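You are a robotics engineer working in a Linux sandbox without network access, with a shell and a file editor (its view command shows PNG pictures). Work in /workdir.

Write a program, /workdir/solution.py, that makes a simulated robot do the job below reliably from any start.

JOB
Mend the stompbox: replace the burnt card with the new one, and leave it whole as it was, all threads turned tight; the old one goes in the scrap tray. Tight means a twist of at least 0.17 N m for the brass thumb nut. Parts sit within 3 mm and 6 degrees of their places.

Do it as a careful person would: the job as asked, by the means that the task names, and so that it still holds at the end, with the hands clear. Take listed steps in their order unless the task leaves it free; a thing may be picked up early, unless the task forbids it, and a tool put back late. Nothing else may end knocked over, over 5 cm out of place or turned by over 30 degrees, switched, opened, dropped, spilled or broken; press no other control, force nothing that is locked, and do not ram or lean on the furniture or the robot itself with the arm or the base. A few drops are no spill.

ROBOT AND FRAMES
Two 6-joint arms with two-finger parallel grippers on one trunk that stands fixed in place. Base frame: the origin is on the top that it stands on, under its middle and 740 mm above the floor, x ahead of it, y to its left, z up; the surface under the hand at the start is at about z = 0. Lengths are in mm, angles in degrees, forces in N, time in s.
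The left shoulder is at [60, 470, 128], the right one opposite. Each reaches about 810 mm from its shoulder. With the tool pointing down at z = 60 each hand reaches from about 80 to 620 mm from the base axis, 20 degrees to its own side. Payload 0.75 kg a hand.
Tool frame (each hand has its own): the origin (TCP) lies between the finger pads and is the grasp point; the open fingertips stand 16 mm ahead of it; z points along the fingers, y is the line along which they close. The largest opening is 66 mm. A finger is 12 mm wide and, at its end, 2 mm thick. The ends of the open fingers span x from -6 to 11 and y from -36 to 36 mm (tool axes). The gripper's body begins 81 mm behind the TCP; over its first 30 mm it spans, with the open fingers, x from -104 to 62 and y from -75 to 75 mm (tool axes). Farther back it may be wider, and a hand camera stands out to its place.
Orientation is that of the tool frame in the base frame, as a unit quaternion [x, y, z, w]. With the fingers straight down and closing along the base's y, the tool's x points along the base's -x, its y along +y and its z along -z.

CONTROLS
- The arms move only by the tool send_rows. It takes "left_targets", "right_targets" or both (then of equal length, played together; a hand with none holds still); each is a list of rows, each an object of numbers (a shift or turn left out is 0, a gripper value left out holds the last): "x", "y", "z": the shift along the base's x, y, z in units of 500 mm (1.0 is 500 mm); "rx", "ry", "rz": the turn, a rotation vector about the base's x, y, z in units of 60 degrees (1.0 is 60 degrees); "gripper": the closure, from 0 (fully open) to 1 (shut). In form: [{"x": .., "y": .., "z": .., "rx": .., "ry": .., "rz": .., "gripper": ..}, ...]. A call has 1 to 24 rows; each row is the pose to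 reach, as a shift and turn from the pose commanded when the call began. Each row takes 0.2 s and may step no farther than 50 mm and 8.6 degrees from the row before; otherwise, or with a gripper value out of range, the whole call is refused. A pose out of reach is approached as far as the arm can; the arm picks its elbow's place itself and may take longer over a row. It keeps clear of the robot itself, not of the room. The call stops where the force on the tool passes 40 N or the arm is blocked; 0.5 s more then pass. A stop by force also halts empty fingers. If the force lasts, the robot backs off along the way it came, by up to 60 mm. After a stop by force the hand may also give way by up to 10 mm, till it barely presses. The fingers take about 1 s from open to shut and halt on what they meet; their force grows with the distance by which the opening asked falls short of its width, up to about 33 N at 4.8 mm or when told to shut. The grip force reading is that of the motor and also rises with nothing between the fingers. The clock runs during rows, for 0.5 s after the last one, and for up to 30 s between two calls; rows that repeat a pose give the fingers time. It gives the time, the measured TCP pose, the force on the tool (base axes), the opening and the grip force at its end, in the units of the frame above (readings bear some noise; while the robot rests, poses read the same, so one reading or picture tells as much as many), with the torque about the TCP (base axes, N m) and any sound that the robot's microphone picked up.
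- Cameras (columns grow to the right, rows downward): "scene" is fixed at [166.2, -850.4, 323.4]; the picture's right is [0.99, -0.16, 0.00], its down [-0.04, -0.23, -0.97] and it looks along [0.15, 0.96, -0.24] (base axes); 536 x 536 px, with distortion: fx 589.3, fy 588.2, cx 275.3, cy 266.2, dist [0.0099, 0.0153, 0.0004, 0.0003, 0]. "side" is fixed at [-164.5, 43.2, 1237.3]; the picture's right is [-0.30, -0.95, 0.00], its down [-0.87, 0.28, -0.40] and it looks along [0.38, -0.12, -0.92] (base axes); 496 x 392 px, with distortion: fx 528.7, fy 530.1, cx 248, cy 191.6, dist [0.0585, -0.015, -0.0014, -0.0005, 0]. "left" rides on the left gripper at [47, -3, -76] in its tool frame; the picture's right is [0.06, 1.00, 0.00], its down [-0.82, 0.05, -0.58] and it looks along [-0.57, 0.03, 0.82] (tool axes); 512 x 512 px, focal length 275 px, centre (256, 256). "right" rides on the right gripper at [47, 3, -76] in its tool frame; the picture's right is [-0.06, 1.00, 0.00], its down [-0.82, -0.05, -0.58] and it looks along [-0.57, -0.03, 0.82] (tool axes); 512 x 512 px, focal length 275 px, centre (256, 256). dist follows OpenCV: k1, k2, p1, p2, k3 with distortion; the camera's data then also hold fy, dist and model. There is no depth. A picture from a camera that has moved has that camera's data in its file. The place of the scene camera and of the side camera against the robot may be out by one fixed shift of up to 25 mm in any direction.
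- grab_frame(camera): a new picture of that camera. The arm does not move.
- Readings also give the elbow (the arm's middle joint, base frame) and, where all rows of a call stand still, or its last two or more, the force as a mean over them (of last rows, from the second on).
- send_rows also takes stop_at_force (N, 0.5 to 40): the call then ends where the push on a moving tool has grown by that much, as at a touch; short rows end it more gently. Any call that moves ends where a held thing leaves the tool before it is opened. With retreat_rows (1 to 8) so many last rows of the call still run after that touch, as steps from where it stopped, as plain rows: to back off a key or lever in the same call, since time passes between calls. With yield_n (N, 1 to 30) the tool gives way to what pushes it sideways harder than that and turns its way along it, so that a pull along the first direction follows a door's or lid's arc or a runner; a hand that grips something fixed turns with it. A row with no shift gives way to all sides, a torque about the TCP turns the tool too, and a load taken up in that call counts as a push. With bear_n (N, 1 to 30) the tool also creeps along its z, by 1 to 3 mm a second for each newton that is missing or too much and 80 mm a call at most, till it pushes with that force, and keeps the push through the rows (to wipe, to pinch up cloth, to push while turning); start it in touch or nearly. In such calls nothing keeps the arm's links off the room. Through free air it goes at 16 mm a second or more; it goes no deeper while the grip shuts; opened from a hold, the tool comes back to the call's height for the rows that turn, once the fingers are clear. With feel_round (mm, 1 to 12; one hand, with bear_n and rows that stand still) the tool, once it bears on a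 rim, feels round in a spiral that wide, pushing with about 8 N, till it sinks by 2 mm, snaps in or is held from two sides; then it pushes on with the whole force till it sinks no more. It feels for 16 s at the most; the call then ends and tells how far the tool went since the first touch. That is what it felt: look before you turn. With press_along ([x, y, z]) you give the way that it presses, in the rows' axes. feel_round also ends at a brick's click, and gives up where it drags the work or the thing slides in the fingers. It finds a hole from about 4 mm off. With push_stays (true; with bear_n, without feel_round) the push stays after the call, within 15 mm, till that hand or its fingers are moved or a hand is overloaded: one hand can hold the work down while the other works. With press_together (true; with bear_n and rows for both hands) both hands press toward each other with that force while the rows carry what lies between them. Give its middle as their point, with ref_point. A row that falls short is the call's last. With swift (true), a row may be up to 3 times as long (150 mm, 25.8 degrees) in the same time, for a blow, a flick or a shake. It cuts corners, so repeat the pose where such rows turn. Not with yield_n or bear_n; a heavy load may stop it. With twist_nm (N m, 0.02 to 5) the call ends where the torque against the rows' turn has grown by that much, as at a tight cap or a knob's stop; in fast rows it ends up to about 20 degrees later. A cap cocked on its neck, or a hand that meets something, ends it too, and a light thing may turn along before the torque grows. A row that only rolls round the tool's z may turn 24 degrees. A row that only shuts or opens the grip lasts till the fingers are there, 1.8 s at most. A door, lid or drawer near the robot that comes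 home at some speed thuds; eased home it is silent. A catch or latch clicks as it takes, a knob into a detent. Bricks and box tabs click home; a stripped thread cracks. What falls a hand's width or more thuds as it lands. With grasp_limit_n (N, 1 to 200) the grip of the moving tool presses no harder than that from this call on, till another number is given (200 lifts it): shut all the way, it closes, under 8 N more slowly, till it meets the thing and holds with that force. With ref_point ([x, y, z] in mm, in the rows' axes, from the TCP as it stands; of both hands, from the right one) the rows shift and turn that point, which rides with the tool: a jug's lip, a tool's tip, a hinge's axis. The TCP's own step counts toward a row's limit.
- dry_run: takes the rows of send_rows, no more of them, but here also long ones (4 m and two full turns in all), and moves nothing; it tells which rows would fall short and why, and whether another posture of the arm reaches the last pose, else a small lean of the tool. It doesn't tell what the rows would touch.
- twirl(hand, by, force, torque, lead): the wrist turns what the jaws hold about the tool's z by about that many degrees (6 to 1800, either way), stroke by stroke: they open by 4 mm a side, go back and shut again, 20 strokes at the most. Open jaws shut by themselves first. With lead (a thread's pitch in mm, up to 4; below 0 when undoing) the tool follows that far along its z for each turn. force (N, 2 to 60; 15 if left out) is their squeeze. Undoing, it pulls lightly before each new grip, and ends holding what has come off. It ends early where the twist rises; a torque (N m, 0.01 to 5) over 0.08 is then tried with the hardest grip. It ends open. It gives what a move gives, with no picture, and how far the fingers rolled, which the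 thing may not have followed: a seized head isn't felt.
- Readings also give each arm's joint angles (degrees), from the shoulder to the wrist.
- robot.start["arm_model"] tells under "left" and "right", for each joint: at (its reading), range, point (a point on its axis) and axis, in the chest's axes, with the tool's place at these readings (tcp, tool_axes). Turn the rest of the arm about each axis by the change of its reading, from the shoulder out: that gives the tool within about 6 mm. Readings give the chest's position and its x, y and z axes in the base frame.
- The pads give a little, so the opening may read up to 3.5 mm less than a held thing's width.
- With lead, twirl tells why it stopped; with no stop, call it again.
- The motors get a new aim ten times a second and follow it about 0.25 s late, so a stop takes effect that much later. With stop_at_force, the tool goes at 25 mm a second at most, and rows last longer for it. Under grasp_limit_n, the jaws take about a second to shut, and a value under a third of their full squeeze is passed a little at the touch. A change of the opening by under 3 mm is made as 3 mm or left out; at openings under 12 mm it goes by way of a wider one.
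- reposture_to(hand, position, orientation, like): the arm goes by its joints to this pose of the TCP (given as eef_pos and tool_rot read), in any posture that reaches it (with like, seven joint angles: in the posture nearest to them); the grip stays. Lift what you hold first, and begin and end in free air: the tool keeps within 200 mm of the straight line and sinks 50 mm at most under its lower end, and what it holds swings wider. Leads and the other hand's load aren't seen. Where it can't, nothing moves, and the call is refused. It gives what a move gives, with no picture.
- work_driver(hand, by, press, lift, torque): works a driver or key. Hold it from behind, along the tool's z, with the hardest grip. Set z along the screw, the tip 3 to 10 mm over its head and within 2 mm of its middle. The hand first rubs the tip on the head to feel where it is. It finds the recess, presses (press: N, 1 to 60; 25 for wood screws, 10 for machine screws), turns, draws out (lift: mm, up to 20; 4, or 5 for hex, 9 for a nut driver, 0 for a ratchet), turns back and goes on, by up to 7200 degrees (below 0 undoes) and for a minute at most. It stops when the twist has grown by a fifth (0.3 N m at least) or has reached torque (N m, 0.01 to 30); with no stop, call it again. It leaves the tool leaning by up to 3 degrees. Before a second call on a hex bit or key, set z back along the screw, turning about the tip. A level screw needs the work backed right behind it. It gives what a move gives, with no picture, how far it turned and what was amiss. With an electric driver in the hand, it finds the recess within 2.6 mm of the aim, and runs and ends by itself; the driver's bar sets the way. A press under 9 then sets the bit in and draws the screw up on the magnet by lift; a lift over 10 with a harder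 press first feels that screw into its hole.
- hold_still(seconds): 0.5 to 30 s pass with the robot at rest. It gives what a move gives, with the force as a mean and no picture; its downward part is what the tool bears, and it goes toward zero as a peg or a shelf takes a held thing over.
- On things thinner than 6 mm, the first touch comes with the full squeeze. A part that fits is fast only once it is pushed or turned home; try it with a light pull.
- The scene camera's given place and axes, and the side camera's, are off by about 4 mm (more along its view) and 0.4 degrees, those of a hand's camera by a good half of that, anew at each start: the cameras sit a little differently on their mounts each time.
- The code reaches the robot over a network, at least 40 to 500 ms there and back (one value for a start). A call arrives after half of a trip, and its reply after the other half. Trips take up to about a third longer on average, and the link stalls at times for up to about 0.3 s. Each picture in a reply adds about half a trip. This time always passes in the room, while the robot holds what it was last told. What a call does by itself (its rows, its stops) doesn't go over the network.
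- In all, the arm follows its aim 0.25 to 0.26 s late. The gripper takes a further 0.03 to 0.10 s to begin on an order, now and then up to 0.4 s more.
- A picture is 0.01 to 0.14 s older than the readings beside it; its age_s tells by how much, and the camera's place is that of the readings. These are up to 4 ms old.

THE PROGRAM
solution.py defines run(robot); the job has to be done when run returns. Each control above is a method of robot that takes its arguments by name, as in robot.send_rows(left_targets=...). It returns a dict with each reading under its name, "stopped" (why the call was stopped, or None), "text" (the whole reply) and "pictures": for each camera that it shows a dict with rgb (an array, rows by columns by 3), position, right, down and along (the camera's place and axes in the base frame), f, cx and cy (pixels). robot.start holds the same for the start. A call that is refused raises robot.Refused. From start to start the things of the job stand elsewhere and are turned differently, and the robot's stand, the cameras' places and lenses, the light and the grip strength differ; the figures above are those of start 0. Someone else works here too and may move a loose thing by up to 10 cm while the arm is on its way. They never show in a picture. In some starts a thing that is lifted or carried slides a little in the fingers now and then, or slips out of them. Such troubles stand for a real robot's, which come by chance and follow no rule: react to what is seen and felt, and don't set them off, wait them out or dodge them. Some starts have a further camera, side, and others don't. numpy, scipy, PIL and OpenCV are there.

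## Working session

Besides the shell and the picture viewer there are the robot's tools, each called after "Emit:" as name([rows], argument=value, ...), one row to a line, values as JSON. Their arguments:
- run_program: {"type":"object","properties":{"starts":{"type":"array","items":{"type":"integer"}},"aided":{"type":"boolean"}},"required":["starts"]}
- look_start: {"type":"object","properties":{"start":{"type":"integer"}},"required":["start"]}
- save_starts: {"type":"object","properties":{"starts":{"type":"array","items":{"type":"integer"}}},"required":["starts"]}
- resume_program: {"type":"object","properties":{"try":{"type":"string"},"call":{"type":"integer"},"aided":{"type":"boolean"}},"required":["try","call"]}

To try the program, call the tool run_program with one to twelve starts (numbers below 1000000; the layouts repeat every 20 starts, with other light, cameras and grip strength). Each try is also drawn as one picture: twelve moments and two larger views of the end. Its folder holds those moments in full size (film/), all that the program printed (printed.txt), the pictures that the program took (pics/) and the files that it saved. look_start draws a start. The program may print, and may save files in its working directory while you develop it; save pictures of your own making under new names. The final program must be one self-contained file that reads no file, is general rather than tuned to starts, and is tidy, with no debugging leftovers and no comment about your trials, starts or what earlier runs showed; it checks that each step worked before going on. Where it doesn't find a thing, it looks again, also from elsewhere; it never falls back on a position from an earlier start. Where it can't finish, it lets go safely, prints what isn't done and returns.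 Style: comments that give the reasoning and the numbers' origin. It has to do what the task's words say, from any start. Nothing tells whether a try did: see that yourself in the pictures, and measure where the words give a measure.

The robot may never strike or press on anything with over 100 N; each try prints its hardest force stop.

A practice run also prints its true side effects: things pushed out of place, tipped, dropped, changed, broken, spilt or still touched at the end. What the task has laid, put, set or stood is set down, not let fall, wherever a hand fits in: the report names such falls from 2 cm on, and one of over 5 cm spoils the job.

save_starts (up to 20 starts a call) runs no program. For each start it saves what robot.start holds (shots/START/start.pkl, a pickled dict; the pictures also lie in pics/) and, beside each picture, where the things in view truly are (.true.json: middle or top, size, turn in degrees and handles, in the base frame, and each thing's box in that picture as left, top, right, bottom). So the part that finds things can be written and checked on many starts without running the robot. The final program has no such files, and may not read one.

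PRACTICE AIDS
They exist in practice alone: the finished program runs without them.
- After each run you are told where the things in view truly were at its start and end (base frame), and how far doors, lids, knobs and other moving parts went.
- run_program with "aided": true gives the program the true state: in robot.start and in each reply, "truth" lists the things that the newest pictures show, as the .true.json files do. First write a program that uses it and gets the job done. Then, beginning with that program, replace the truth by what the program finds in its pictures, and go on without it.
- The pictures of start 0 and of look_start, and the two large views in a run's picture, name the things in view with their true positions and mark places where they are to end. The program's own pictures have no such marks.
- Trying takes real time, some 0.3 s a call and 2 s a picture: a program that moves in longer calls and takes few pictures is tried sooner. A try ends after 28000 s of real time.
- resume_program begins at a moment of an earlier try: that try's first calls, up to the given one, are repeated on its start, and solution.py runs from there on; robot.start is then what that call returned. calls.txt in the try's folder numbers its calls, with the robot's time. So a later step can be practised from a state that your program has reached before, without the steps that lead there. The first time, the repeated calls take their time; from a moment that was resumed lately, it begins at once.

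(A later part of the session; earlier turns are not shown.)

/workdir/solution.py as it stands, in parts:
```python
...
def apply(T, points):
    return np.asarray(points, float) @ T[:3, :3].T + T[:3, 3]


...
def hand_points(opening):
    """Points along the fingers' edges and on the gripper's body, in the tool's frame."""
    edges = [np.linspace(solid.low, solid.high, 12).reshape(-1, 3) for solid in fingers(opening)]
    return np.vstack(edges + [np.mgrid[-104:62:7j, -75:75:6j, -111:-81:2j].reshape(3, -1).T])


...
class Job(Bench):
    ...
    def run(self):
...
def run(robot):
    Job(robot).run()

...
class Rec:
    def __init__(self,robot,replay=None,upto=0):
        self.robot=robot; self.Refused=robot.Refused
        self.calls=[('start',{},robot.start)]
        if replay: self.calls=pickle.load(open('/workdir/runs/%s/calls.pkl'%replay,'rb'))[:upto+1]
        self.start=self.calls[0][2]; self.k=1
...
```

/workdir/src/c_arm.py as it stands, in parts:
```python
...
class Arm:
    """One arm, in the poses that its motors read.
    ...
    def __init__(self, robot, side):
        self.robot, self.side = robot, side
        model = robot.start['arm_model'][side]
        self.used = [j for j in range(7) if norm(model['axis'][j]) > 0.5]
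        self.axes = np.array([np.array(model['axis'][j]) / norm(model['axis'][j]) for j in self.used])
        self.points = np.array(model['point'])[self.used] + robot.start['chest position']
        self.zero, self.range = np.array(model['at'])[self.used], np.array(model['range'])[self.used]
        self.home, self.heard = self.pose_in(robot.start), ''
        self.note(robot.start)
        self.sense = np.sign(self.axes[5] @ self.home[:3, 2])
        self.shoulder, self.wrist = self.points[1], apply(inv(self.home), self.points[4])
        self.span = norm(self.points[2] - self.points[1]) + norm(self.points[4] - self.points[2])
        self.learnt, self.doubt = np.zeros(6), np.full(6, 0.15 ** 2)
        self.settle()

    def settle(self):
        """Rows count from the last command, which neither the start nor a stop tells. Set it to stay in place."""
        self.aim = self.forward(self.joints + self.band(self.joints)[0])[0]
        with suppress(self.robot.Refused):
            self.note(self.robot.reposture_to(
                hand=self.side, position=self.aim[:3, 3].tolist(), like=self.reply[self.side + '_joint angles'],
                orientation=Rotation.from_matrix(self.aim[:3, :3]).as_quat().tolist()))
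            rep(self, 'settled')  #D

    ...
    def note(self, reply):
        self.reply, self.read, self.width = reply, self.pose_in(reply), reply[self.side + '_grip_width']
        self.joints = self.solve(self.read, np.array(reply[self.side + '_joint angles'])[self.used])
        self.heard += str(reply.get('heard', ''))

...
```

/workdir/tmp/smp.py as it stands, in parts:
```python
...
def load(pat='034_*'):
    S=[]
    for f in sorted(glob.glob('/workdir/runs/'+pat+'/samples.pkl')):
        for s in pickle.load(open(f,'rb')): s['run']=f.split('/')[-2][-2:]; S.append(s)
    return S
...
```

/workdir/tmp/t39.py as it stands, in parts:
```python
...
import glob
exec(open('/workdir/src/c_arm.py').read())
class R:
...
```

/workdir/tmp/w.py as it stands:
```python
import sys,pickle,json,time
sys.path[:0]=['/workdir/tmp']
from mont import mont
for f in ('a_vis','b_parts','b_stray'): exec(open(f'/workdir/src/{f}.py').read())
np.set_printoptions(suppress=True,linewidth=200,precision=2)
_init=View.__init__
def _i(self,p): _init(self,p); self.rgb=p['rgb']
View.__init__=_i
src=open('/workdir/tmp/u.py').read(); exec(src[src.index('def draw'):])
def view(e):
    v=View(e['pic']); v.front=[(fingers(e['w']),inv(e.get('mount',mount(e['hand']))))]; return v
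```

Emit:
run_program(starts=[240,182,61,63,64,65,66,67,69,70,71,72], aided=true)

```text
start 240: the program ran to its end; ended at 637 s after 335 calls; force stops 0; side effects: none; picture: runs/065_start240/film.png
truly, at the start (base frame, mm): stompbox middle [238.0, -70.0, 29.0], turned -42.0 degrees; stompbox cover middle [260.0, -45.0, 28.0], turned -42.0 degrees; new card middle [344.0, 157.0, 22.0], turned -94.0 degrees; brass thumb nut middle [219.0, -8.0, 55.0], turned -42.0 degrees; brass thumb nut middle [302.0, -83.0, 55.0], turned -42.0 degrees; scrap tray top [361.0, -273.0, 4.0], turned -73.0 degrees; scrap tray middle [361.0, -273.0, 13.0], turned -73.0 degrees; spares board middle [332.0, 158.0, 8.0], turned -94.0 degrees; stompbox leaflet middle [633.0, -27.0, 133.0], turned -85.0 degrees; blue synth plug middle [320.0, -506.0, 7.0], turned -90.0 degrees; blue synth lead middle [436.0, -518.0, 2.0]; blue synth plug middle [320.0, -531.0, 7.0], turned -90.0 degrees; green synth plug middle [320.0, -552.0, 7.0], turned -90.0 degrees; red synth plug middle [320.0, 405.0, 7.0], turned -90.0 degrees; green synth lead middle [436.0, -564.0, 2.0]; green synth plug middle [320.0, -577.0, 7.0], turned -90.0 degrees
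truly, at the end (base frame, mm): stompbox middle [238.0, -71.0, 29.0], turned -42.0 degrees; stompbox cover middle [184.0, -258.0, 19.0], turned -12.0 degrees; new card middle [344.0, 157.0, 22.0], turned -94.0 degrees; brass thumb nut middle [341.0, 5.0, 9.0], turned -166.0 degrees; brass thumb nut middle [361.0, -144.0, 9.0], turned -168.0 degrees; burnt card middle [260.0, -46.0, 22.0], turned -42.0 degrees; scrap tray top [361.0, -273.0, 4.0], turned -73.0 degrees; red synth plug middle [320.0, 405.0, 7.0], turned -90.0 degrees; red synth plug middle [320.0, 430.0, 7.0], turned -90.0 degrees; scrap tray middle [361.0, -273.0, 13.0], turned -73.0 degrees; yellow synth plug middle [320.0, 452.0, 7.0], turned -90.0 degrees; yellow synth plug middle [320.0, 476.0, 7.0], turned -90.0 degrees; purple synth plug middle [320.0, 498.0, 7.0], turned -90.0 degrees; blue synth plug middle [320.0, -506.0, 7.0], turned -90.0 degrees; spares board middle [332.0, 158.0, 8.0], turned -94.0 degrees; blue synth plug middle [320.0, -531.0, 7.0], turned -90.0 degrees
Setback: FLIPPED.
Not done: take off the cover; put the burnt card in the tray; plug in the new card; put the cover back; tighten the first nut; tighten the second nut; see that the burnt card is still in the tray.

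start 182: the program ran to its end; ended at 827 s after 461 calls; force stops 0; side effects: none; picture: runs/065_start182/film.png
truly, at the start (base frame, mm): stompbox middle [190.0, -7.0, 29.0], turned -94.0 degrees; stompbox cover middle [223.0, -9.0, 28.0], turned -94.0 degrees; new card middle [308.0, 237.0, 22.0], turned -54.0 degrees; brass thumb nut middle [227.0, 47.0, 55.0], turned -94.0 degrees; brass thumb nut middle [219.0, -65.0, 55.0], turned -94.0 degrees; scrap tray top [313.0, -199.0, 4.0], turned -74.0 degrees; scrap tray middle [313.0, -199.0, 13.0], turned -74.0 degrees; spares board middle [298.0, 230.0, 8.0], turned -54.0 degrees; stompbox leaflet middle [591.0, -22.0, 133.0], turned -87.0 degrees; blue synth plug middle [270.0, -456.0, 7.0], turned -90.0 degrees; blue synth lead middle [386.0, -468.0, 2.0]; blue synth plug middle [270.0, -481.0, 7.0], turned -90.0 degrees; green synth plug middle [270.0, -502.0, 7.0], turned -90.0 degrees; green synth lead middle [386.0, -514.0, 2.0]; green synth plug middle [270.0, -527.0, 7.0], turned -90.0 degrees; red synth plug middle [270.0, 455.0, 7.0], turned -90.0 degrees
truly, at the end (base frame, mm): stompbox middle [190.0, -6.0, 29.0], turned -94.0 degrees; stompbox cover middle [233.0, -356.0, 19.0], turned 176.0 degrees; new card middle [308.0, 237.0, 22.0], turned -54.0 degrees; brass thumb nut middle [213.0, 132.0, 9.0], turned 152.0 degrees; brass thumb nut middle [182.0, -144.0, 9.0], turned 136.0 degrees; burnt card middle [223.0, -8.0, 22.0], turned -94.0 degrees; scrap tray top [313.0, -199.0, 4.0], turned -74.0 degrees; blue synth plug middle [270.0, -456.0, 7.0], turned -90.0 degrees; spares board middle [298.0, 230.0, 8.0], turned -54.0 degrees; red synth plug middle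 [270.0, 455.0, 7.0], turned -90.0 degrees; blue synth plug middle [270.0, -481.0, 7.0], turned -90.0 degrees; red synth plug middle [270.0, 480.0, 7.0], turned -90.0 degrees; scrap tray middle [313.0, -199.0, 13.0], turned -74.0 degrees; green synth plug middle [270.0, -502.0, 7.0], turned -90.0 degrees; yellow synth plug middle [270.0, 502.0, 7.0], turned -90.0 degrees; green synth plug middle [270.0, -527.0, 7.0], turned -90.0 degrees
Setback: FLIPPED.
Setback: the cover doesn't stand where it was set down.
Setback: the right hand met something on its way.
Setback: the right hand met something on its way.
Setback: the right hand met something on its way.
Setback: the right hand met something on its way.
Setback: the right hand met something on its way.
Setback: the right hand met something on its way.
Setback: the right hand met something on its way.
Setback: the right hand met something on its way.
Not done: take off the cover; put the burnt card in the tray; plug in the new card; put the cover back; tighten the first nut; tighten the second nut; see that the burnt card is still in the tray.

start 61: the program ran to its end; ended at 559 s after 304 calls; force stops 0; side effects: none; picture: runs/065_start61/film.png
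truly, at the start (base frame, mm): stompbox middle [396.0, 21.0, 29.0], turned -98.0 degrees; stompbox cover middle [428.0, 16.0, 28.0], turned -98.0 degrees; new card middle [353.0, 229.0, 22.0], turned -91.0 degrees; brass thumb nut middle [436.0, 72.0, 55.0], turned -98.0 degrees; brass thumb nut middle [421.0, -39.0, 55.0], turned -98.0 degrees; scrap tray top [348.0, -203.0, 4.0], turned -80.0 degrees; spares board middle [341.0, 229.0, 8.0], turned -91.0 degrees; scrap tray middle [348.0, -203.0, 13.0], turned -80.0 degrees; stompbox leaflet middle [616.0, 0.0, 133.0], turned -80.0 degrees; red synth plug middle [320.0, 455.0, 7.0], turned -90.0 degrees; red synth plug middle [320.0, 480.0, 7.0], turned -90.0 degrees; red synth lead middle [436.0, 468.0, 2.0]; yellow synth plug middle [320.0, 502.0, 7.0], turned -90.0 degrees; blue synth plug middle [320.0, -456.0, 7.0], turned -90.0 degrees
truly, at the end (base frame, mm): stompbox middle [395.0, 21.0, 29.0], turned -97.0 degrees; stompbox cover middle [189.0, -39.0, 19.0], turned 53.0 degrees; new card middle [353.0, 229.0, 22.0], turned -91.0 degrees; brass thumb nut middle [281.0, 75.0, 9.0], turned 136.0 degrees; brass thumb nut middle [273.0, -87.0, 9.0], turned 123.0 degrees; burnt card middle [427.0, 17.0, 22.0], turned -97.0 degrees; scrap tray top [348.0, -203.0, 4.0], turned -80.0 degrees; spares board middle [341.0, 229.0, 8.0], turned -91.0 degrees; red synth plug middle [320.0, 455.0, 7.0], turned -90.0 degrees; blue synth plug middle [320.0, -456.0, 7.0], turned -90.0 degrees; red synth plug middle [320.0, 480.0, 7.0], turned -90.0 degrees; scrap tray middle [348.0, -203.0, 13.0], turned -80.0 degrees; blue synth plug middle [320.0, -481.0, 7.0], turned -90.0 degrees; yellow synth plug middle [320.0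, 502.0, 7.0], turned -90.0 degrees; yellow synth plug middle [320.0, 526.0, 7.0], turned -90.0 degrees; purple synth plug middle [320.0, 548.0, 7.0], turned -90.0 degrees
Setback: FLIPPED.
Not done: take off the cover; put the burnt card in the tray; plug in the new card; put the cover back; tighten the first nut; tighten the second nut; see that the burnt card is still in the tray.

start 63: the program ran to its end; ended at 385 s after 178 calls; force stops 0; side effects: none; picture: runs/065_start63/film.png
truly, at the start (base frame, mm): stompbox middle [282.0, 59.0, 29.0], turned -70.0 degrees; stompbox cover middle [313.0, 71.0, 28.0], turned -70.0 degrees; new card middle [246.0, 276.0, 22.0], turned -76.0 degrees; brass thumb nut middle [294.0, 123.0, 55.0], turned -70.0 degrees; brass thumb nut middle [332.0, 18.0, 55.0], turned -70.0 degrees; scrap tray top [261.0, -188.0, 4.0], turned -68.0 degrees; scrap tray middle [261.0, -188.0, 13.0], turned -68.0 degrees; stompbox leaflet middle [533.0, 42.0, 133.0], turned -93.0 degrees; spares board middle [235.0, 273.0, 8.0], turned -76.0 degrees; red synth lead middle [336.0, 518.0, 2.0]; blue synth lead middle [336.0, -418.0, 2.0]; blue synth plug middle [220.0, -406.0, 7.0], turned -90.0 degrees; yellow synth lead middle [336.0, 564.0, 2.0]; yellow synth plug middle [220.0, 552.0, 7.0], turned -90.0 degrees; blue synth plug middle [220.0, -431.0, 7.0], turned -90.0 degrees; yellow synth plug middle [220.0, 577.0, 7.0], turned -90.0 degrees
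truly, at the end (base frame, mm): stompbox middle [282.0, 59.0, 29.0], turned -70.0 degrees; stompbox cover middle [100.0, 172.0, 19.0], turned -69.0 degrees; new card middle [246.0, 276.0, 22.0], turned -76.0 degrees; brass thumb nut middle [361.0, 192.0, 9.0], turned -162.0 degrees; brass thumb nut middle [192.0, -49.0, 9.0], turned 166.0 degrees; burnt card middle [313.0, 70.0, 22.0], turned -70.0 degrees; scrap tray top [261.0, -188.0, 4.0], turned -68.0 degrees; spares board middle [235.0, 273.0, 8.0], turned -76.0 degrees; blue synth plug middle [220.0, -406.0, 7.0], turned -90.0 degrees; blue synth plug middle [220.0, -431.0, 7.0], turned -90.0 degrees; green synth plug middle [220.0, -452.0, 7.0], turned -90.0 degrees; green synth plug middle [220.0, -477.0, 7.0], turned -90.0 degrees; scrap tray middle [261.0, -188.0, 13.0], turned -68.0 degrees; blue synth lead middle [336.0, -418.0, 2.0]; white synth plug middle [220.0, -498.0, 7.0], turned -90.0 degrees; green synth lead middle [336.0, -464.0, 2.0]
Not done: take off the cover; put the burnt card in the tray; plug in the new card; put the cover back; tighten the first nut; tighten the second nut; see that the burnt card is still in the tray.

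start 64: the program ran to its end; ended at 748 s after 347 calls; force stops 0; side effects: none; picture: runs/065_start64/film.png
truly, at the start (base frame, mm): stompbox middle [163.0, 19.0, 29.0], turned -55.0 degrees; stompbox cover middle [190.0, 37.0, 28.0], turned -55.0 degrees; new card middle [300.0, 208.0, 22.0], turned -97.0 degrees; brass thumb nut middle [158.0, 83.0, 55.0], turned -55.0 degrees; brass thumb nut middle [222.0, -9.0, 55.0], turned -55.0 degrees; scrap tray top [313.0, -190.0, 4.0], turned -86.0 degrees; spares board middle [288.0, 209.0, 8.0], turned -97.0 degrees; scrap tray middle [313.0, -190.0, 13.0], turned -86.0 degrees; stompbox leaflet middle [562.0, -13.0, 133.0], turned -78.0 degrees; red synth plug middle [270.0, 455.0, 7.0], turned -90.0 degrees; red synth lead middle [386.0, 468.0, 2.0]; red synth plug middle [270.0, 480.0, 7.0], turned -90.0 degrees; yellow synth plug middle [270.0, 502.0, 7.0], turned -90.0 degrees; yellow synth lead middle [386.0, 514.0, 2.0]; yellow synth plug middle [270.0, 526.0, 7.0], turned -90.0 degrees; purple synth plug middle [270.0, 548.0, 7.0], turned -90.0 degrees
truly, at the end (base frame, mm): stompbox middle [163.0, 18.0, 29.0], turned -56.0 degrees; stompbox cover middle [232.0, 352.0, 19.0], turned -1.0 degrees; new card middle [300.0, 208.0, 22.0], turned -97.0 degrees; brass thumb nut middle [131.0, 159.0, 9.0], turned 174.0 degrees; brass thumb nut middle [289.0, -59.0, 9.0], turned 177.0 degrees; burnt card middle [190.0, 37.0, 22.0], turned -56.0 degrees; scrap tray top [313.0, -190.0, 4.0], turned -86.0 degrees; red synth plug middle [270.0, 455.0, 7.0], turned -90.0 degrees; blue synth plug middle [270.0, -456.0, 7.0], turned -90.0 degrees; spares board middle [288.0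, 209.0, 8.0], turned -97.0 degrees; red synth plug middle [270.0, 480.0, 7.0], turned -90.0 degrees; blue synth plug middle [270.0, -481.0, 7.0], turned -90.0 degrees; scrap tray middle [313.0, -190.0, 13.0], turned -86.0 degrees; yellow synth plug middle [270.0, 502.0, 7.0], turned -90.0 degrees; green synth plug middle [270.0, -502.0, 7.0], turned -90.0 degrees; yellow synth plug middle [270.0, 526.0, 7.0], turned -90.0 degrees
Setback: FLIPPED.
Setback: the left hand met something on its way.
Not done: take off the cover; put the burnt card in the tray; plug in the new card; put the cover back; tighten the first nut; tighten the second nut; see that the burnt card is still in the tray.

start 65: the program ran to its end; ended at 632 s after 348 calls; force stops 0; side effects: none; picture: runs/065_start65/film.png
truly, at the start (base frame, mm): stompbox middle [205.0, 20.0, 29.0], turned -148.0 degrees; stompbox cover middle [223.0, -8.0, 28.0], turned -148.0 degrees; new card middle [355.0, 235.0, 22.0], turned -96.0 degrees; brass thumb nut middle [270.0, 22.0, 55.0], turned -148.0 degrees; brass thumb nut middle [176.0, -38.0, 55.0], turned -148.0 degrees; scrap tray top [345.0, -234.0, 4.0], turned -94.0 degrees; spares board middle [343.0, 236.0, 8.0], turned -96.0 degrees; scrap tray middle [345.0, -234.0, 13.0], turned -94.0 degrees; stompbox leaflet middle [618.0, 18.0, 133.0], turned -79.0 degrees; red synth plug middle [320.0, 455.0, 7.0], turned -90.0 degrees; red synth plug middle [320.0, 480.0, 7.0], turned -90.0 degrees; blue synth plug middle [320.0, -456.0, 7.0], turned -90.0 degrees; red synth lead middle [436.0, 468.0, 2.0]; yellow synth plug middle [320.0, 502.0, 7.0], turned -90.0 degrees; blue synth plug middle [320.0, -481.0, 7.0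], turned -90.0 degrees; blue synth lead middle [436.0, -468.0, 2.0]
truly, at the end (base frame, mm): stompbox middle [206.0, 20.0, 29.0], turned -148.0 degrees; stompbox cover middle [207.0, -133.0, 19.0], turned -149.0 degrees; new card middle [355.0, 235.0, 22.0], turned -96.0 degrees; brass thumb nut middle [343.0, 60.0, 9.0], turned 79.0 degrees; brass thumb nut middle [354.0, -10.0, 9.0], turned 149.0 degrees; burnt card middle [223.0, -8.0, 22.0], turned -148.0 degrees; scrap tray top [345.0, -234.0, 4.0], turned -94.0 degrees; spares board middle [343.0, 236.0, 8.0], turned -96.0 degrees; red synth plug middle [320.0, 455.0, 7.0], turned -90.0 degrees; blue synth plug middle [320.0, -456.0, 7.0], turned -90.0 degrees; scrap tray middle [345.0, -234.0, 13.0], turned -94.0 degrees; red synth plug middle [320.0, 480.0, 7.0], turned -90.0 degrees; blue synth plug middle [320.0, -481.0, 7.0], turned -90.0 degrees; yellow synth plug middle [320.0, 502.0, 7.0], turned -90.0 degrees; green synth plug middle [320.0, -502.0, 7.0], turned -90.0 degrees; yellow synth plug middle [320.0, 526.0, 7.0], turned -90.0 degrees
Setback: FLIPPED.
Not done: take off the cover; put the burnt card in the tray; plug in the new card; put the cover back; tighten the first nut; tighten the second nut; see that the burnt card is still in the tray.

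start 66: the program ran to its end; ended at 334 s after 175 calls; force stops 0; side effects: none; picture: runs/065_start66/film.png
truly, at the start (base frame, mm): stompbox middle [356.0, -21.0, 29.0], turned -66.0 degrees; stompbox cover middle [386.0, -8.0, 28.0], turned -66.0 degrees; new card middle [309.0, 230.0, 22.0], turned -79.0 degrees; brass thumb nut middle [363.0, 43.0, 55.0], turned -66.0 degrees; brass thumb nut middle [409.0, -59.0, 55.0], turned -66.0 degrees; scrap tray top [290.0, -231.0, 4.0], turned -121.0 degrees; spares board middle [297.0, 228.0, 8.0], turned -79.0 degrees; scrap tray middle [290.0, -231.0, 13.0], turned -121.0 degrees; stompbox leaflet middle [575.0, 3.0, 133.0], turned -92.0 degrees; blue synth plug middle [270.0, -455.0, 7.0], turned -90.0 degrees; red synth plug middle [270.0, 456.0, 7.0], turned -90.0 degrees; blue synth lead middle [386.0, -468.0, 2.0]; red synth lead middle [386.0, 468.0, 2.0]; blue synth plug middle [270.0, -481.0, 7.0], turned -90.0 degrees; red synth plug middle [270.0, 480.0, 7.0], turned -90.0 degrees
truly, at the end (base frame, mm): stompbox middle [356.0, -21.0, 29.0], turned -65.0 degrees; stompbox cover middle [192.0, 42.0, 19.0], turned -91.0 degrees; new card middle [309.0, 230.0, 22.0], turned -79.0 degrees; brass thumb nut middle [282.0, 93.0, 9.0], turned 166.0 degrees; brass thumb nut middle [253.0, -98.0, 9.0], turned 174.0 degrees; burnt card middle [386.0, -7.0, 22.0], turned -65.0 degrees; scrap tray top [290.0, -231.0, 4.0], turned -121.0 degrees; scrap tray middle [290.0, -231.0, 13.0], turned -121.0 degrees; blue synth plug middle [270.0, -455.0, 7.0], turned -90.0 degrees; spares board middle [297.0, 228.0, 8.0], turned -79.0 degrees; red synth plug middle [270.0, 456.0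, 7.0], turned -90.0 degrees; blue synth plug middle [270.0, -481.0, 7.0], turned -90.0 degrees; red synth plug middle [270.0, 480.0, 7.0], turned -90.0 degrees; green synth plug middle [270.0, -501.0, 7.0], turned -90.0 degrees; yellow synth plug middle [270.0, 502.0, 7.0], turned -90.0 degrees; green synth plug middle [270.0, -527.0, 7.0], turned -90.0 degrees
Not done: take off the cover; put the burnt card in the tray; plug in the new card; put the cover back; tighten the first nut; tighten the second nut; see that the burnt card is still in the tray.

start 67: the program ran to its end; ended at 373 s after 186 calls; force stops 0; side effects: none; picture: runs/065_start67/film.png
truly, at the start (base frame, mm): stompbox middle [179.0, 66.0, 29.0], turned -59.0 degrees; stompbox cover middle [207.0, 83.0, 28.0], turned -59.0 degrees; new card middle [263.0, 258.0, 22.0], turned -85.0 degrees; brass thumb nut middle [178.0, 131.0, 55.0], turned -59.0 degrees; brass thumb nut middle [236.0, 35.0, 55.0], turned -59.0 degrees; scrap tray top [242.0, -181.0, 4.0], turned -57.0 degrees; stompbox leaflet middle [521.0, 31.0, 133.0], turned -94.0 degrees; scrap tray middle [242.0, -181.0, 13.0], turned -57.0 degrees; spares board middle [251.0, 257.0, 8.0], turned -85.0 degrees; red synth lead middle [336.0, 518.0, 2.0]; red synth plug middle [220.0, 506.0, 7.0], turned -90.0 degrees; red synth plug middle [220.0, 530.0, 7.0], turned -90.0 degrees; yellow synth lead middle [336.0, 564.0, 2.0]; yellow synth plug middle [220.0, 552.0, 7.0], turned -90.0 degrees; yellow synth plug middle [220.0, 577.0, 7.0], turned -90.0 degrees; purple synth lead middle [336.0, 610.0, 2.0]
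truly, at the end (base frame, mm): stompbox middle [180.0, 66.0, 29.0], turned -58.0 degrees; stompbox cover middle [332.0, 77.0, 19.0], turned -51.0 degrees; new card middle [263.0, 258.0, 22.0], turned -85.0 degrees; brass thumb nut middle [134.0, 199.0, 9.0], turned -176.0 degrees; brass thumb nut middle [296.0, -28.0, 9.0], turned 170.0 degrees; burnt card middle [208.0, 84.0, 22.0], turned -58.0 degrees; scrap tray top [242.0, -181.0, 4.0], turned -57.0 degrees; blue synth plug middle [220.0, -406.0, 7.0], turned -90.0 degrees; spares board middle [251.0, 257.0, 8.0], turned -85.0 degrees; blue synth plug middle [220.0, -431.0, 7.0], turned -90.0 degrees; green synth plug middle [220.0, -452.0, 7.0], turned -90.0 degrees; scrap tray middle [242.0, -181.0, 13.0], turned -57.0 degrees; green synth plug middle [220.0, -477.0, 7.0], turned -90.0 degrees; red synth plug middle [220.0, 506.0, 7.0], turned -90.0 degrees; white synth plug middle [220.0, -498.0, 7.0], turned -90.0 degrees; blue synth lead middle [336.0, -418.0, 2.0]
Not done: take off the cover; put the burnt card in the tray; plug in the new card; put the cover back; tighten the first nut; tighten the second nut; see that the burnt card is still in the tray.

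start 69: the program ran to its end; ended at 641 s after 319 calls; force stops 0; side effects: none; picture: runs/065_start69/film.png
truly, at the start (base frame, mm): stompbox middle [239.0, 29.0, 29.0], turned -125.0 degrees; stompbox cover middle [266.0, 10.0, 28.0], turned -125.0 degrees; new card middle [360.0, 213.0, 22.0], turned -87.0 degrees; brass thumb nut middle [299.0, 55.0, 55.0], turned -125.0 degrees; brass thumb nut middle [234.0, -36.0, 55.0], turned -125.0 degrees; scrap tray top [360.0, -227.0, 4.0], turned -89.0 degrees; spares board middle [348.0, 212.0, 8.0], turned -87.0 degrees; scrap tray middle [360.0, -227.0, 13.0], turned -89.0 degrees; red synth plug middle [320.0, 455.0, 7.0], turned -90.0 degrees; red synth plug middle [320.0, 480.0, 7.0], turned -90.0 degrees; red synth lead middle [436.0, 468.0, 2.0]; stompbox leaflet middle [649.0, -9.0, 133.0], turned -93.0 degrees; yellow synth plug middle [320.0, 502.0, 7.0], turned -90.0 degrees; yellow synth plug middle [320.0, 526.0, 7.0], turned -90.0 degrees
truly, at the end (base frame, mm): stompbox middle [239.0, 29.0, 29.0], turned -126.0 degrees; stompbox cover middle [185.0, 297.0, 19.0], turned -147.0 degrees; new card middle [360.0, 213.0, 22.0], turned -87.0 degrees; brass thumb nut middle [167.0, 133.0, 9.0], turned 103.0 degrees; brass thumb nut middle [364.0, 3.0, 9.0], turned 109.0 degrees; burnt card middle [266.0, 10.0, 22.0], turned -126.0 degrees; scrap tray top [360.0, -227.0, 4.0], turned -89.0 degrees; red synth plug middle [320.0, 455.0, 7.0], turned -90.0 degrees; blue synth plug middle [320.0, -456.0, 7.0], turned -90.0 degrees; red synth plug middle [320.0, 480.0, 7.0], turned -90.0 degrees; scrap tray middle [360.0, -227.0, 13.0], turned -89.0 degrees; spares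 board middle [348.0, 212.0, 8.0], turned -87.0 degrees; yellow synth plug middle [320.0, 502.0, 7.0], turned -90.0 degrees; blue synth plug middle [320.0, -481.0, 7.0], turned -90.0 degrees; green synth plug middle [320.0, -502.0, 7.0], turned -90.0 degrees; yellow synth plug middle [320.0, 526.0, 7.0], turned -90.0 degrees
Setback: FLIPPED.
Not done: take off the cover; put the burnt card in the tray; plug in the new card; put the cover back; tighten the first nut; tighten the second nut; see that the burnt card is still in the tray.

start 70: the program ran to its end; ended at 361 s after 174 calls; force stops 0; side effects: none; picture: runs/065_start70/film.png
truly, at the start (base frame, mm): stompbox middle [217.0, -1.0, 29.0], turned -97.0 degrees; stompbox cover middle [250.0, -5.0, 28.0], turned -97.0 degrees; new card middle [308.0, 236.0, 22.0], turned -102.0 degrees; brass thumb nut middle [257.0, 50.0, 55.0], turned -97.0 degrees; brass thumb nut middle [242.0, -61.0, 55.0], turned -97.0 degrees; scrap tray top [292.0, -204.0, 4.0], turned -74.0 degrees; scrap tray middle [292.0, -204.0, 13.0], turned -74.0 degrees; spares board middle [296.0, 239.0, 8.0], turned -102.0 degrees; stompbox leaflet middle [573.0, 27.0, 133.0], turned -96.0 degrees; red synth lead middle [386.0, 468.0, 2.0]; red synth plug middle [270.0, 455.0, 7.0], turned -90.0 degrees; red synth plug middle [270.0, 480.0, 7.0], turned -90.0 degrees; yellow synth plug middle [270.0, 502.0, 7.0], turned -90.0 degrees; yellow synth lead middle [386.0, 514.0, 2.0]; blue synth plug middle [270.0, -456.0, 7.0], turned -90.0 degrees; blue synth lead middle [386.0, -468.0, 2.0]
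truly, at the end (base frame, mm): stompbox middle [217.0, -1.0, 29.0], turned -97.0 degrees; stompbox cover middle [113.0, -171.0, 19.0], turned -96.0 degrees; new card middle [308.0, 236.0, 22.0], turned -102.0 degrees; brass thumb nut middle [342.0, 106.0, 9.0], turned 129.0 degrees; brass thumb nut middle [334.0, -62.0, 9.0], turned 142.0 degrees; burnt card middle [250.0, -5.0, 22.0], turned -97.0 degrees; scrap tray top [292.0, -204.0, 4.0], turned -74.0 degrees; spares board middle [296.0, 239.0, 8.0], turned -102.0 degrees; blue synth plug middle [270.0, -456.0, 7.0], turned -90.0 degrees; red synth plug middle [270.0, 455.0, 7.0], turned -90.0 degrees; scrap tray middle [292.0, -204.0, 13.0], turned -74.0 degrees; blue synth plug middle [270.0, -481.0, 7.0], turned -90.0 degrees; red synth plug middle [270.0, 480.0, 7.0], turned -90.0 degrees; green synth plug middle [270.0, -502.0, 7.0], turned -90.0 degrees; yellow synth plug middle [270.0, 502.0, 7.0], turned -90.0 degrees; green synth plug middle [270.0, -527.0, 7.0], turned -90.0 degrees
Not done: take off the cover; put the burnt card in the tray; plug in the new card; put the cover back; tighten the first nut; tighten the second nut; see that the burnt card is still in the tray.

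start 71: the program ran to its end; ended at 613 s after 330 calls; force stops 0; side effects: none; picture: runs/065_start71/film.png
truly, at the start (base frame, mm): stompbox middle [340.0, -27.0, 29.0], turned -66.0 degrees; stompbox cover middle [370.0, -14.0, 28.0], turned -66.0 degrees; new card middle [305.0, 166.0, 22.0], turned -115.0 degrees; brass thumb nut middle [347.0, 37.0, 55.0], turned -66.0 degrees; brass thumb nut middle [393.0, -65.0, 55.0], turned -66.0 degrees; scrap tray top [312.0, -237.0, 4.0], turned -96.0 degrees; spares board middle [294.0, 171.0, 8.0], turned -115.0 degrees; scrap tray middle [312.0, -237.0, 13.0], turned -96.0 degrees; stompbox leaflet middle [590.0, -42.0, 133.0], turned -84.0 degrees; red synth lead middle [386.0, 418.0, 2.0]; yellow synth lead middle [386.0, 464.0, 2.0]; purple synth lead middle [386.0, 510.0, 2.0]; blue synth plug middle [270.0, -506.0, 7.0], turned -90.0 degrees; blue synth lead middle [386.0, -518.0, 2.0]
truly, at the end (base frame, mm): stompbox middle [339.0, -28.0, 29.0], turned -66.0 degrees; stompbox cover middle [125.0, -151.0, 19.0], turned 167.0 degrees; new card middle [305.0, 166.0, 22.0], turned -115.0 degrees; brass thumb nut middle [202.0, 60.0, 9.0], turned 167.0 degrees; brass thumb nut middle [231.0, -78.0, 9.0], turned 168.0 degrees; burnt card middle [369.0, -14.0, 22.0], turned -66.0 degrees; scrap tray top [312.0, -236.0, 4.0], turned -96.0 degrees; red synth plug middle [270.0, 405.0, 7.0], turned -90.0 degrees; red synth plug middle [270.0, 430.0, 7.0], turned -90.0 degrees; yellow synth plug middle [270.0, 452.0, 7.0], turned -90.0 degrees; scrap tray middle [312.0, -236.0, 13.0], turned -96.0 degrees; yellow synth plug middle [270.0, 476.0, 7.0], turned -90.0 degrees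; purple synth plug middle [270.0, 498.0, 7.0], turned -90.0 degrees; spares board middle [294.0, 171.0, 8.0], turned -115.0 degrees; blue synth plug middle [270.0, -506.0, 7.0], turned -90.0 degrees; purple synth plug middle [270.0, 522.0, 7.0], turned -90.0 degrees
Setback: FLIPPED.
Not done: take off the cover; put the burnt card in the tray; plug in the new card; put the cover back; tighten the first nut; tighten the second nut; see that the burnt card is still in the tray.

start 72: the program ran to its end; ended at 786 s after 366 calls; force stops 0; side effects: none; picture: runs/065_start72/film.png
truly, at the start (base frame, mm): stompbox middle [391.0, -18.0, 29.0], turned -97.0 degrees; stompbox cover middle [423.0, -22.0, 28.0], turned -97.0 degrees; new card middle [362.0, 165.0, 22.0], turned -96.0 degrees; brass thumb nut middle [430.0, 34.0, 55.0], turned -97.0 degrees; brass thumb nut middle [417.0, -77.0, 55.0], turned -97.0 degrees; scrap tray top [361.0, -231.0, 4.0], turned -107.0 degrees; spares board middle [350.0, 166.0, 8.0], turned -96.0 degrees; scrap tray middle [361.0, -231.0, 13.0], turned -107.0 degrees; stompbox leaflet middle [614.0, -67.0, 133.0], turned -93.0 degrees; red synth plug middle [320.0, 405.0, 7.0], turned -90.0 degrees; red synth plug middle [320.0, 430.0, 7.0], turned -90.0 degrees; red synth lead middle [436.0, 418.0, 2.0]; yellow synth plug middle [320.0, 452.0, 7.0], turned -90.0 degrees; yellow synth plug middle [320.0, 476.0, 7.0], turned -90.0 degrees; yellow synth lead middle [436.0, 464.0, 2.0]
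truly, at the end (base frame, mm): stompbox middle [391.0, -17.0, 29.0], turned -97.0 degrees; stompbox cover middle [190.0, 45.0, 19.0], turned -98.0 degrees; new card middle [362.0, 165.0, 22.0], turned -96.0 degrees; brass thumb nut middle [274.0, 28.0, 9.0], turned 141.0 degrees; brass thumb nut middle [251.0, -101.0, 9.0], turned 143.0 degrees; burnt card middle [423.0, -21.0, 22.0], turned -97.0 degrees; scrap tray top [362.0, -230.0, 4.0], turned -107.0 degrees; red synth plug middle [320.0, 405.0, 7.0], turned -90.0 degrees; red synth plug middle [320.0, 430.0, 7.0], turned -90.0 degrees; yellow synth plug middle [320.0, 452.0, 7.0], turned -90.0 degrees; yellow synth plug middle [320.0, 476.0, 7.0], turned -90.0 degrees; scrap tray middle [362.0, -230.0, 13.0], turned -107.0 degrees; purple synth plug middle [320.0, 498.0, 7.0], turned -90.0 degrees; blue synth plug middle [320.0, -506.0, 7.0], turned -90.0 degrees; spares board middle [350.0, 166.0, 8.0], turned -96.0 degrees; purple synth plug middle [320.0, 522.0, 7.0], turned -90.0 degrees
Setback: the thumb nut slipped out of the fingers.
Setback: FLIPPED.
Setback: the cover doesn't stand where it was set down.
Setback: the cover doesn't stand where it was set down.
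Not done: take off the cover; put the burnt card in the tray; plug in the new card; put the cover back; tighten the first nut; tighten the second nut; see that the burnt card is still in the tray.
```

```bash
cd /workdir && for s in 240 182 61 64 65 69 71 72; do d=runs/065_start$s; echo == $s; awk '/SETBACK FLIPPED/{f=1} f' $d/log.txt | grep "SETBACK\|stray at\|any grip\|exact\|park tilt\|free place\|HEARD\|TRUTH\|SHORT" | sed 's/np.float64//g;s/array//' | cut -c1-135 | head -24; done
```

```text
== 240
223 SETBACK FLIPPED
233   stray at [ 150.6  -214.36   40.35] tilt 179 room 47 reach 271
233 any grip cost 279 52 tilt 50 against 130 squeeze 0
236    exact (([-6.69,  9.06, -8.51,  0.25,  1.77,  1.38]), ((0.7758620689655172), 135))
257 park tilt 129.39961646537623 50 left 92.99999984921222
257 free place cover [ 230. -240.] -11 worth 792 in box [ 108.82 -132.47]
289 TRUTH before release [([213.0, -235.0, 77.0], 95)] mine 93.1
293 TRUTH after release [([220.0, -234.0, 75.0], 90)] mine 93.1
293 any grip cost 49 52 tilt 43 against 50 squeeze 0
297    exact (([ 5.17, 18.08, -0.22,  1.87,  4.79,  2.76]), ((0.9810344827586207), 569))
304 park tilt 49.911694458227046 50 left 5.321140982690865e-08
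304 free place cover [ 180. -260.] -10 worth 785 in box [  85.33 -180.93]
329 TRUTH before release [([184.0, -258.0, 20.0], 2)] mine 0.1
== 182
256 SETBACK FLIPPED
266   stray at [311.42   1.78  31.58] tilt 89 room -5 reach 535
266 any grip cost 145 37 tilt 4 against 90 squeeze 0
270    exact (([ 2.24, -3.54,  2.1 ,  0.19,  0.36,  0.1 ]), ((0.8092485549132948), 140))
279 park tilt 90.70274591194271 50 left 40.702745939830116
279 free place cover [  80. -180.] -56 worth 586 in box [ 171.57 -104.92]
311 TRUTH before release [([97.0, -170.0, 31.0], 143)] mine 39.6
314 SETBACK the cover doesn't stand where it was set down
324   stray at [  82.51 -170.62   38.72] tilt 179 room 57 reach 300
324 any grip cost 297 52 tilt 50 against 130 squeeze 0
329    exact (([-1.66, -9.94, -7.37,  0.5 , -3.64, -1.7 ]), ((0.9904761904761905), 208))
342 park tilt 127.06379126444084 50 left 92.99999984883193
342 free place cover [ 230. -340.] 173 worth 673 in box [329.5   47.26]
372 TRUTH before release [([247.0, -342.0, 78.0], 99)] mine 92.2
376 TRUTH after release [([236.0, -338.0, 75.0], 90)] mine 92.2
376 any grip cost 51 52 tilt 42 against 50 squeeze 0
379    exact (([-17.  ,   0.06,  -7.2 ,   0.61,  -2.3 ,  -1.63]), ((0.968421052631579), 552))
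386 park tilt 49.31255313827137 50 left 5.462198771887836e-08
386 free place cover [ 220. -340.] 173 worth 820 in box [329.64  37.26]
402 SHORT None {'right hand out of reach, approached as far as the arm can': "row 1 (row 1: the arm would meet the robot's body; short 
404 SETBACK the right hand met something on its way
405 park tilt 51.64712402930238 50 left 1.6471240273213332
405 free place cover [ 230. -340.] 173 worth 863 in box [329.5   47.26]
409 SHORT None {'right hand out of reach, approached as far as the arm can': "row 2 (row 2: the arm would meet the robot's body; short 
== 61
247 SETBACK FLIPPED
255   stray at [213.32  -4.64  73.06] tilt 91 room 36 reach 499
255 any grip cost 90 52 tilt 21 against 70 squeeze 0
259    exact (([ 4.67, -1.31,  3.22, -1.45,  0.29,  0.35]), ((0.8901408450704226), 632))
269 park tilt 69.73437771876162 50 left 19.734377751796572
269 free place cover [190. -40.] 51 worth 746 in box [  90.74 -188.86]
298 TRUTH before release [([187.0, -39.0, 32.0], 14)] mine 30.9
== 64
219 SETBACK FLIPPED
229   stray at [133.63 328.86  38.5 ] tilt 179 room 55 reach 159
229 any grip cost 293 52 tilt 50 against 130 squeeze 0
233    exact (([-1.33,  5.04, -0.3 , -3.32, -0.99, -0.76]), ((0.9207920792079208), 186))
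240 SHORT None {'left hand out of reach, approached as far as the arm can': "row 1 (row 1: the arm would meet the robot's body; short b
242 SETBACK the left hand met something on its way
256   stray at [133.57 330.19  38.39] tilt 179 room 57 reach 158
256 any grip cost 297 52 tilt 50 against 130 squeeze 0
260    exact (([ 1.26, -4.03, -0.77,  1.21, -0.07, -0.77]), ((0.8663366336633663), 175))
270 park tilt 130.08329878207212 50 left 92.99999984909023
270 free place cover [230. 350.] 1 worth 786 in box [-223.06  256.56]
303 TRUTH before release [([210.0, 348.0, 77.0], 93)] mine 93.0
307 TRUTH after release [([213.0, 345.0, 75.0], 90)] mine 93.0
307 any grip cost 48 52 tilt 43 against 50 squeeze 0
311    exact (([ 3.23, -3.52, -4.87, -1.73,  3.03, -2.  ]), ((0.9796610169491525), 578))
318 park tilt 49.7557577332989 50 left 5.44603677566472e-08
318 free place cover [230. 350.] 1 worth 808 in box [-223.06  256.56]
341 TRUTH before release [([232.0, 352.0, 20.0], 2)] mine 0.3
== 65
232 SETBACK FLIPPED
241   stray at [ 182.91 -155.71   38.9 ] tilt 179 room 35 reach 638
241 any grip cost 284 52 tilt 51 against 130 squeeze 0
245    exact (([-25.12,   7.28,  -9.5 ,  -3.35,   3.16,   2.53]), ((0.8409090909090909), 185))
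259 park tilt 129.39296668994845 50 left 92.99999984908364
259 free place cover [ 230. -110.] -117 worth 693 in box [ 52.55 132.81]
294 TRUTH before release [([226.0, -136.0, 76.0], 92)] mine 92.7
298 TRUTH after release [([229.0, -134.0, 75.0], 90)] mine 92.7
298 any grip cost 87 52 tilt 23 against 70 squeeze 0
301    exact (([ 0.52,  5.34,  5.22, -2.24,  1.06,  0.37]), ((0.9085457271364318), 606))
309 park tilt 69.48663959056377 50 left 19.48663962268864
309 free place cover [ 230. -110.] -146 worth 647 in box [ 52.55 132.81]
342 TRUTH before release [([207.0, -133.0, 19.0], 0)] mine 19.2
== 69
223 SETBACK FLIPPED
233   stray at [178.25 241.2   40.86] tilt 179 room 20 reach 258
233 any grip cost 298 52 tilt 49 against 130 squeeze 0
236    exact (([-5.77, 11.05, -5.14,  0.06, -2.02,  0.97]), ((0.9642857142857143), 189))
246 park tilt 131.48864378915607 50 left 92.99999984919639
246 free place cover [220. 250.] -169 worth 810 in box [-180.29 -135.58]
275 TRUTH before release [([200.0, 256.0, 75.0], 90)] mine 93.0
279 TRUTH after release [([200.0, 257.0, 75.0], 90)] mine 93.0
279 any grip cost 49 52 tilt 43 against 50 squeeze 0
283    exact (([-14.62,  17.6 , -12.78,   1.67,   3.1 ,  -0.77]), ((0.8966666666666666), 538))
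290 park tilt 50.19331238965837 50 left 0.19331242356809059
290 free place cover [190. 290.] -142 worth 795 in box [-197.04 -182.69]
313 TRUTH before release [([185.0, 297.0, 19.0], 0)] mine 0.5
== 71
233 SETBACK FLIPPED
242   stray at [  95.31 -169.57   41.85] tilt 179 room 75 reach 303
242 any grip cost 269 52 tilt 50 against 130 squeeze 0
246    exact (([ 0.7 ,  4.19, -0.38, -1.46, -0.31,  0.53]), ((0.803921568627451), 164))
259 park tilt 130.06686597931625 50 left 92.99999984909313
259 free place cover [ 210. -170.] 169 worth 628 in box [  81.06 -173.13]
289 TRUTH before release [([194.0, -167.0, 77.0], 97)] mine 92.4
293 TRUTH after release [([203.0, -169.0, 75.0], 90)] mine 92.4
293 any grip cost 69 52 tilt 32 against 60 squeeze 0
296    exact (([15.05, -7.41, -5.66,  0.43,  1.82, -1.26]), ((0.8288135593220339), 489))
304 park tilt 60.22976368240827 50 left 10.22976371652061
304 free place cover [ 130. -150.] 167 worth 764 in box [  31.98 -239.4 ]
324 TRUTH before release [([127.0, -151.0, 29.0], 8)] mine 10.8
== 72
276 SETBACK FLIPPED
285   stray at [145.34  22.08  29.14] tilt 91 room 66 reach 500
285 any grip cost 160 37 tilt 31 against 90 squeeze 0
288    exact (([ 3.13,  4.13,  6.23,  0.45, -1.39, -1.29]), ((1.0), 202))
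297 park tilt 90.0062312669313 50 left 40.006231284378224
297 free place cover [190.  40.] -78 worth 800 in box [ -42.64 -204.99]
312 TRUTH before release [([174.0, 42.0, 53.0], 39)] mine 39.2
315 SETBACK the cover doesn't stand where it was set down
325   stray at [164.65  46.42  29.12] tilt 89 room 79 reach 527
325 any grip cost 216 37 tilt 10 against 90 squeeze 0
328    exact (([ 2.52,  4.04,  2.39,  0.23, -1.26,  0.97]), ((1.0), 188))
335 park tilt 90.23223375030939 50 left 40.2322337781242
335 free place cover [190.  50.] -102 worth 832 in box [ -52.61 -205.73]
350 TRUTH before release [([173.0, 47.0, 31.0], 39)] mine 40.1
353 SETBACK the cover doesn't stand where it was set down
364   stray at [186.75  44.09   0.39] tilt 1 room 48 reach 530
```

```bash
cd /workdir/tmp && cat > t82.py <<'EOF'
from w import *
import glob,subprocess
exec(open('/workdir/src/c_arm.py').read().replace("        self.settle()\n\n    def settle","\n    def settle"))
say=lambda *a:None
runs=subprocess.run("grep -l \"meet the robot's body\" /workdir/runs/0[456]*/log.txt",shell=True,capture_output=True,text=True).stdout.split()
def info(A,r):
    A.note(r); P=apply(A.read,hand_points(66)); d=norm((P-A.shoulder)[:,:2],axis=1); k=d.argmin()
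    return 'tcp %s q %s hand-sh %.0f (z %.0f) wrist-sh %.0f (z %.0f) hand-trunk %.0f'%(A.read[:3,3].round(),A.joints.round(),d[k],P[k,2],norm((apply(A.read,A.wrist)-A.shoulder)[:2]),apply(A.read,A.wrist)[2],norm(P[:,:2],axis=1).min())
for f in runs:
    c=pickle.load(open(f.replace('log.txt','calls.pkl'),'rb'))
    class R: start=c[0][2]
    n=0
    for k,(nm,a,r) in enumerate(c):
        for key,v in r.items():
            if 'out of reach' in key and 'body' in str(v) and n<2:
                n+=1; print(f.split('/')[-2],k,info(Arm(R,key.split()[0]),r))
A=Arm(R,'left'); print(A.shoulder,A.wrist,A.points)
EOF
python t82.py; grep -l dry_run /workdir/runs/*/solution.py | head -3
```

```text
045_start102 407 tcp [168. 135.  17.] q [ 94.  25. 112. -43.  72. -39.] hand-sh 256 (z 87) wrist-sh 387 (z 156) hand-trunk 56
059_start60 645 tcp [ 159. -158.   29.] q [ 89.  29. 102. -28.  88. -26.] hand-sh 272 (z 98) wrist-sh 423 (z 168) hand-trunk 71
064_start64 191 tcp [103. 301.  80.] q [  18.  -29.  163.   51.   69. -130.] hand-sh 45 (z 108) wrist-sh 123 (z 214) hand-trunk 302
065_start182 402 tcp [ 198. -336.   57.] q [ 96. -15. 161. -58.  63. -37.] hand-sh 63 (z 63) wrist-sh 149 (z 185) hand-trunk 250
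065_start182 409 tcp [ 198. -335.   57.] q [ 96. -14. 160. -58.  64. -37.] hand-sh 63 (z 64) wrist-sh 150 (z 184) hand-trunk 250
065_start64 240 tcp [ 50. 310.  39.] q [129.   6. 141. -28.  77. 163.] hand-sh 85 (z 167) wrist-sh 252 (z 170) hand-trunk 195
[ 59.8 470.  128.2] [   0.1     0.41 -200.14] [[ 59.8 470.   80.2]
 [ 59.8 470.  128.2]
 [131.8 408.7 419.1]
 [284.  278.9 418.6]
 [360.1 214.1 418.3]
 [358.3 215.5 313.6]]
/workdir/runs/002_start0/solution.py
/workdir/runs/011_start9/solution.py
```

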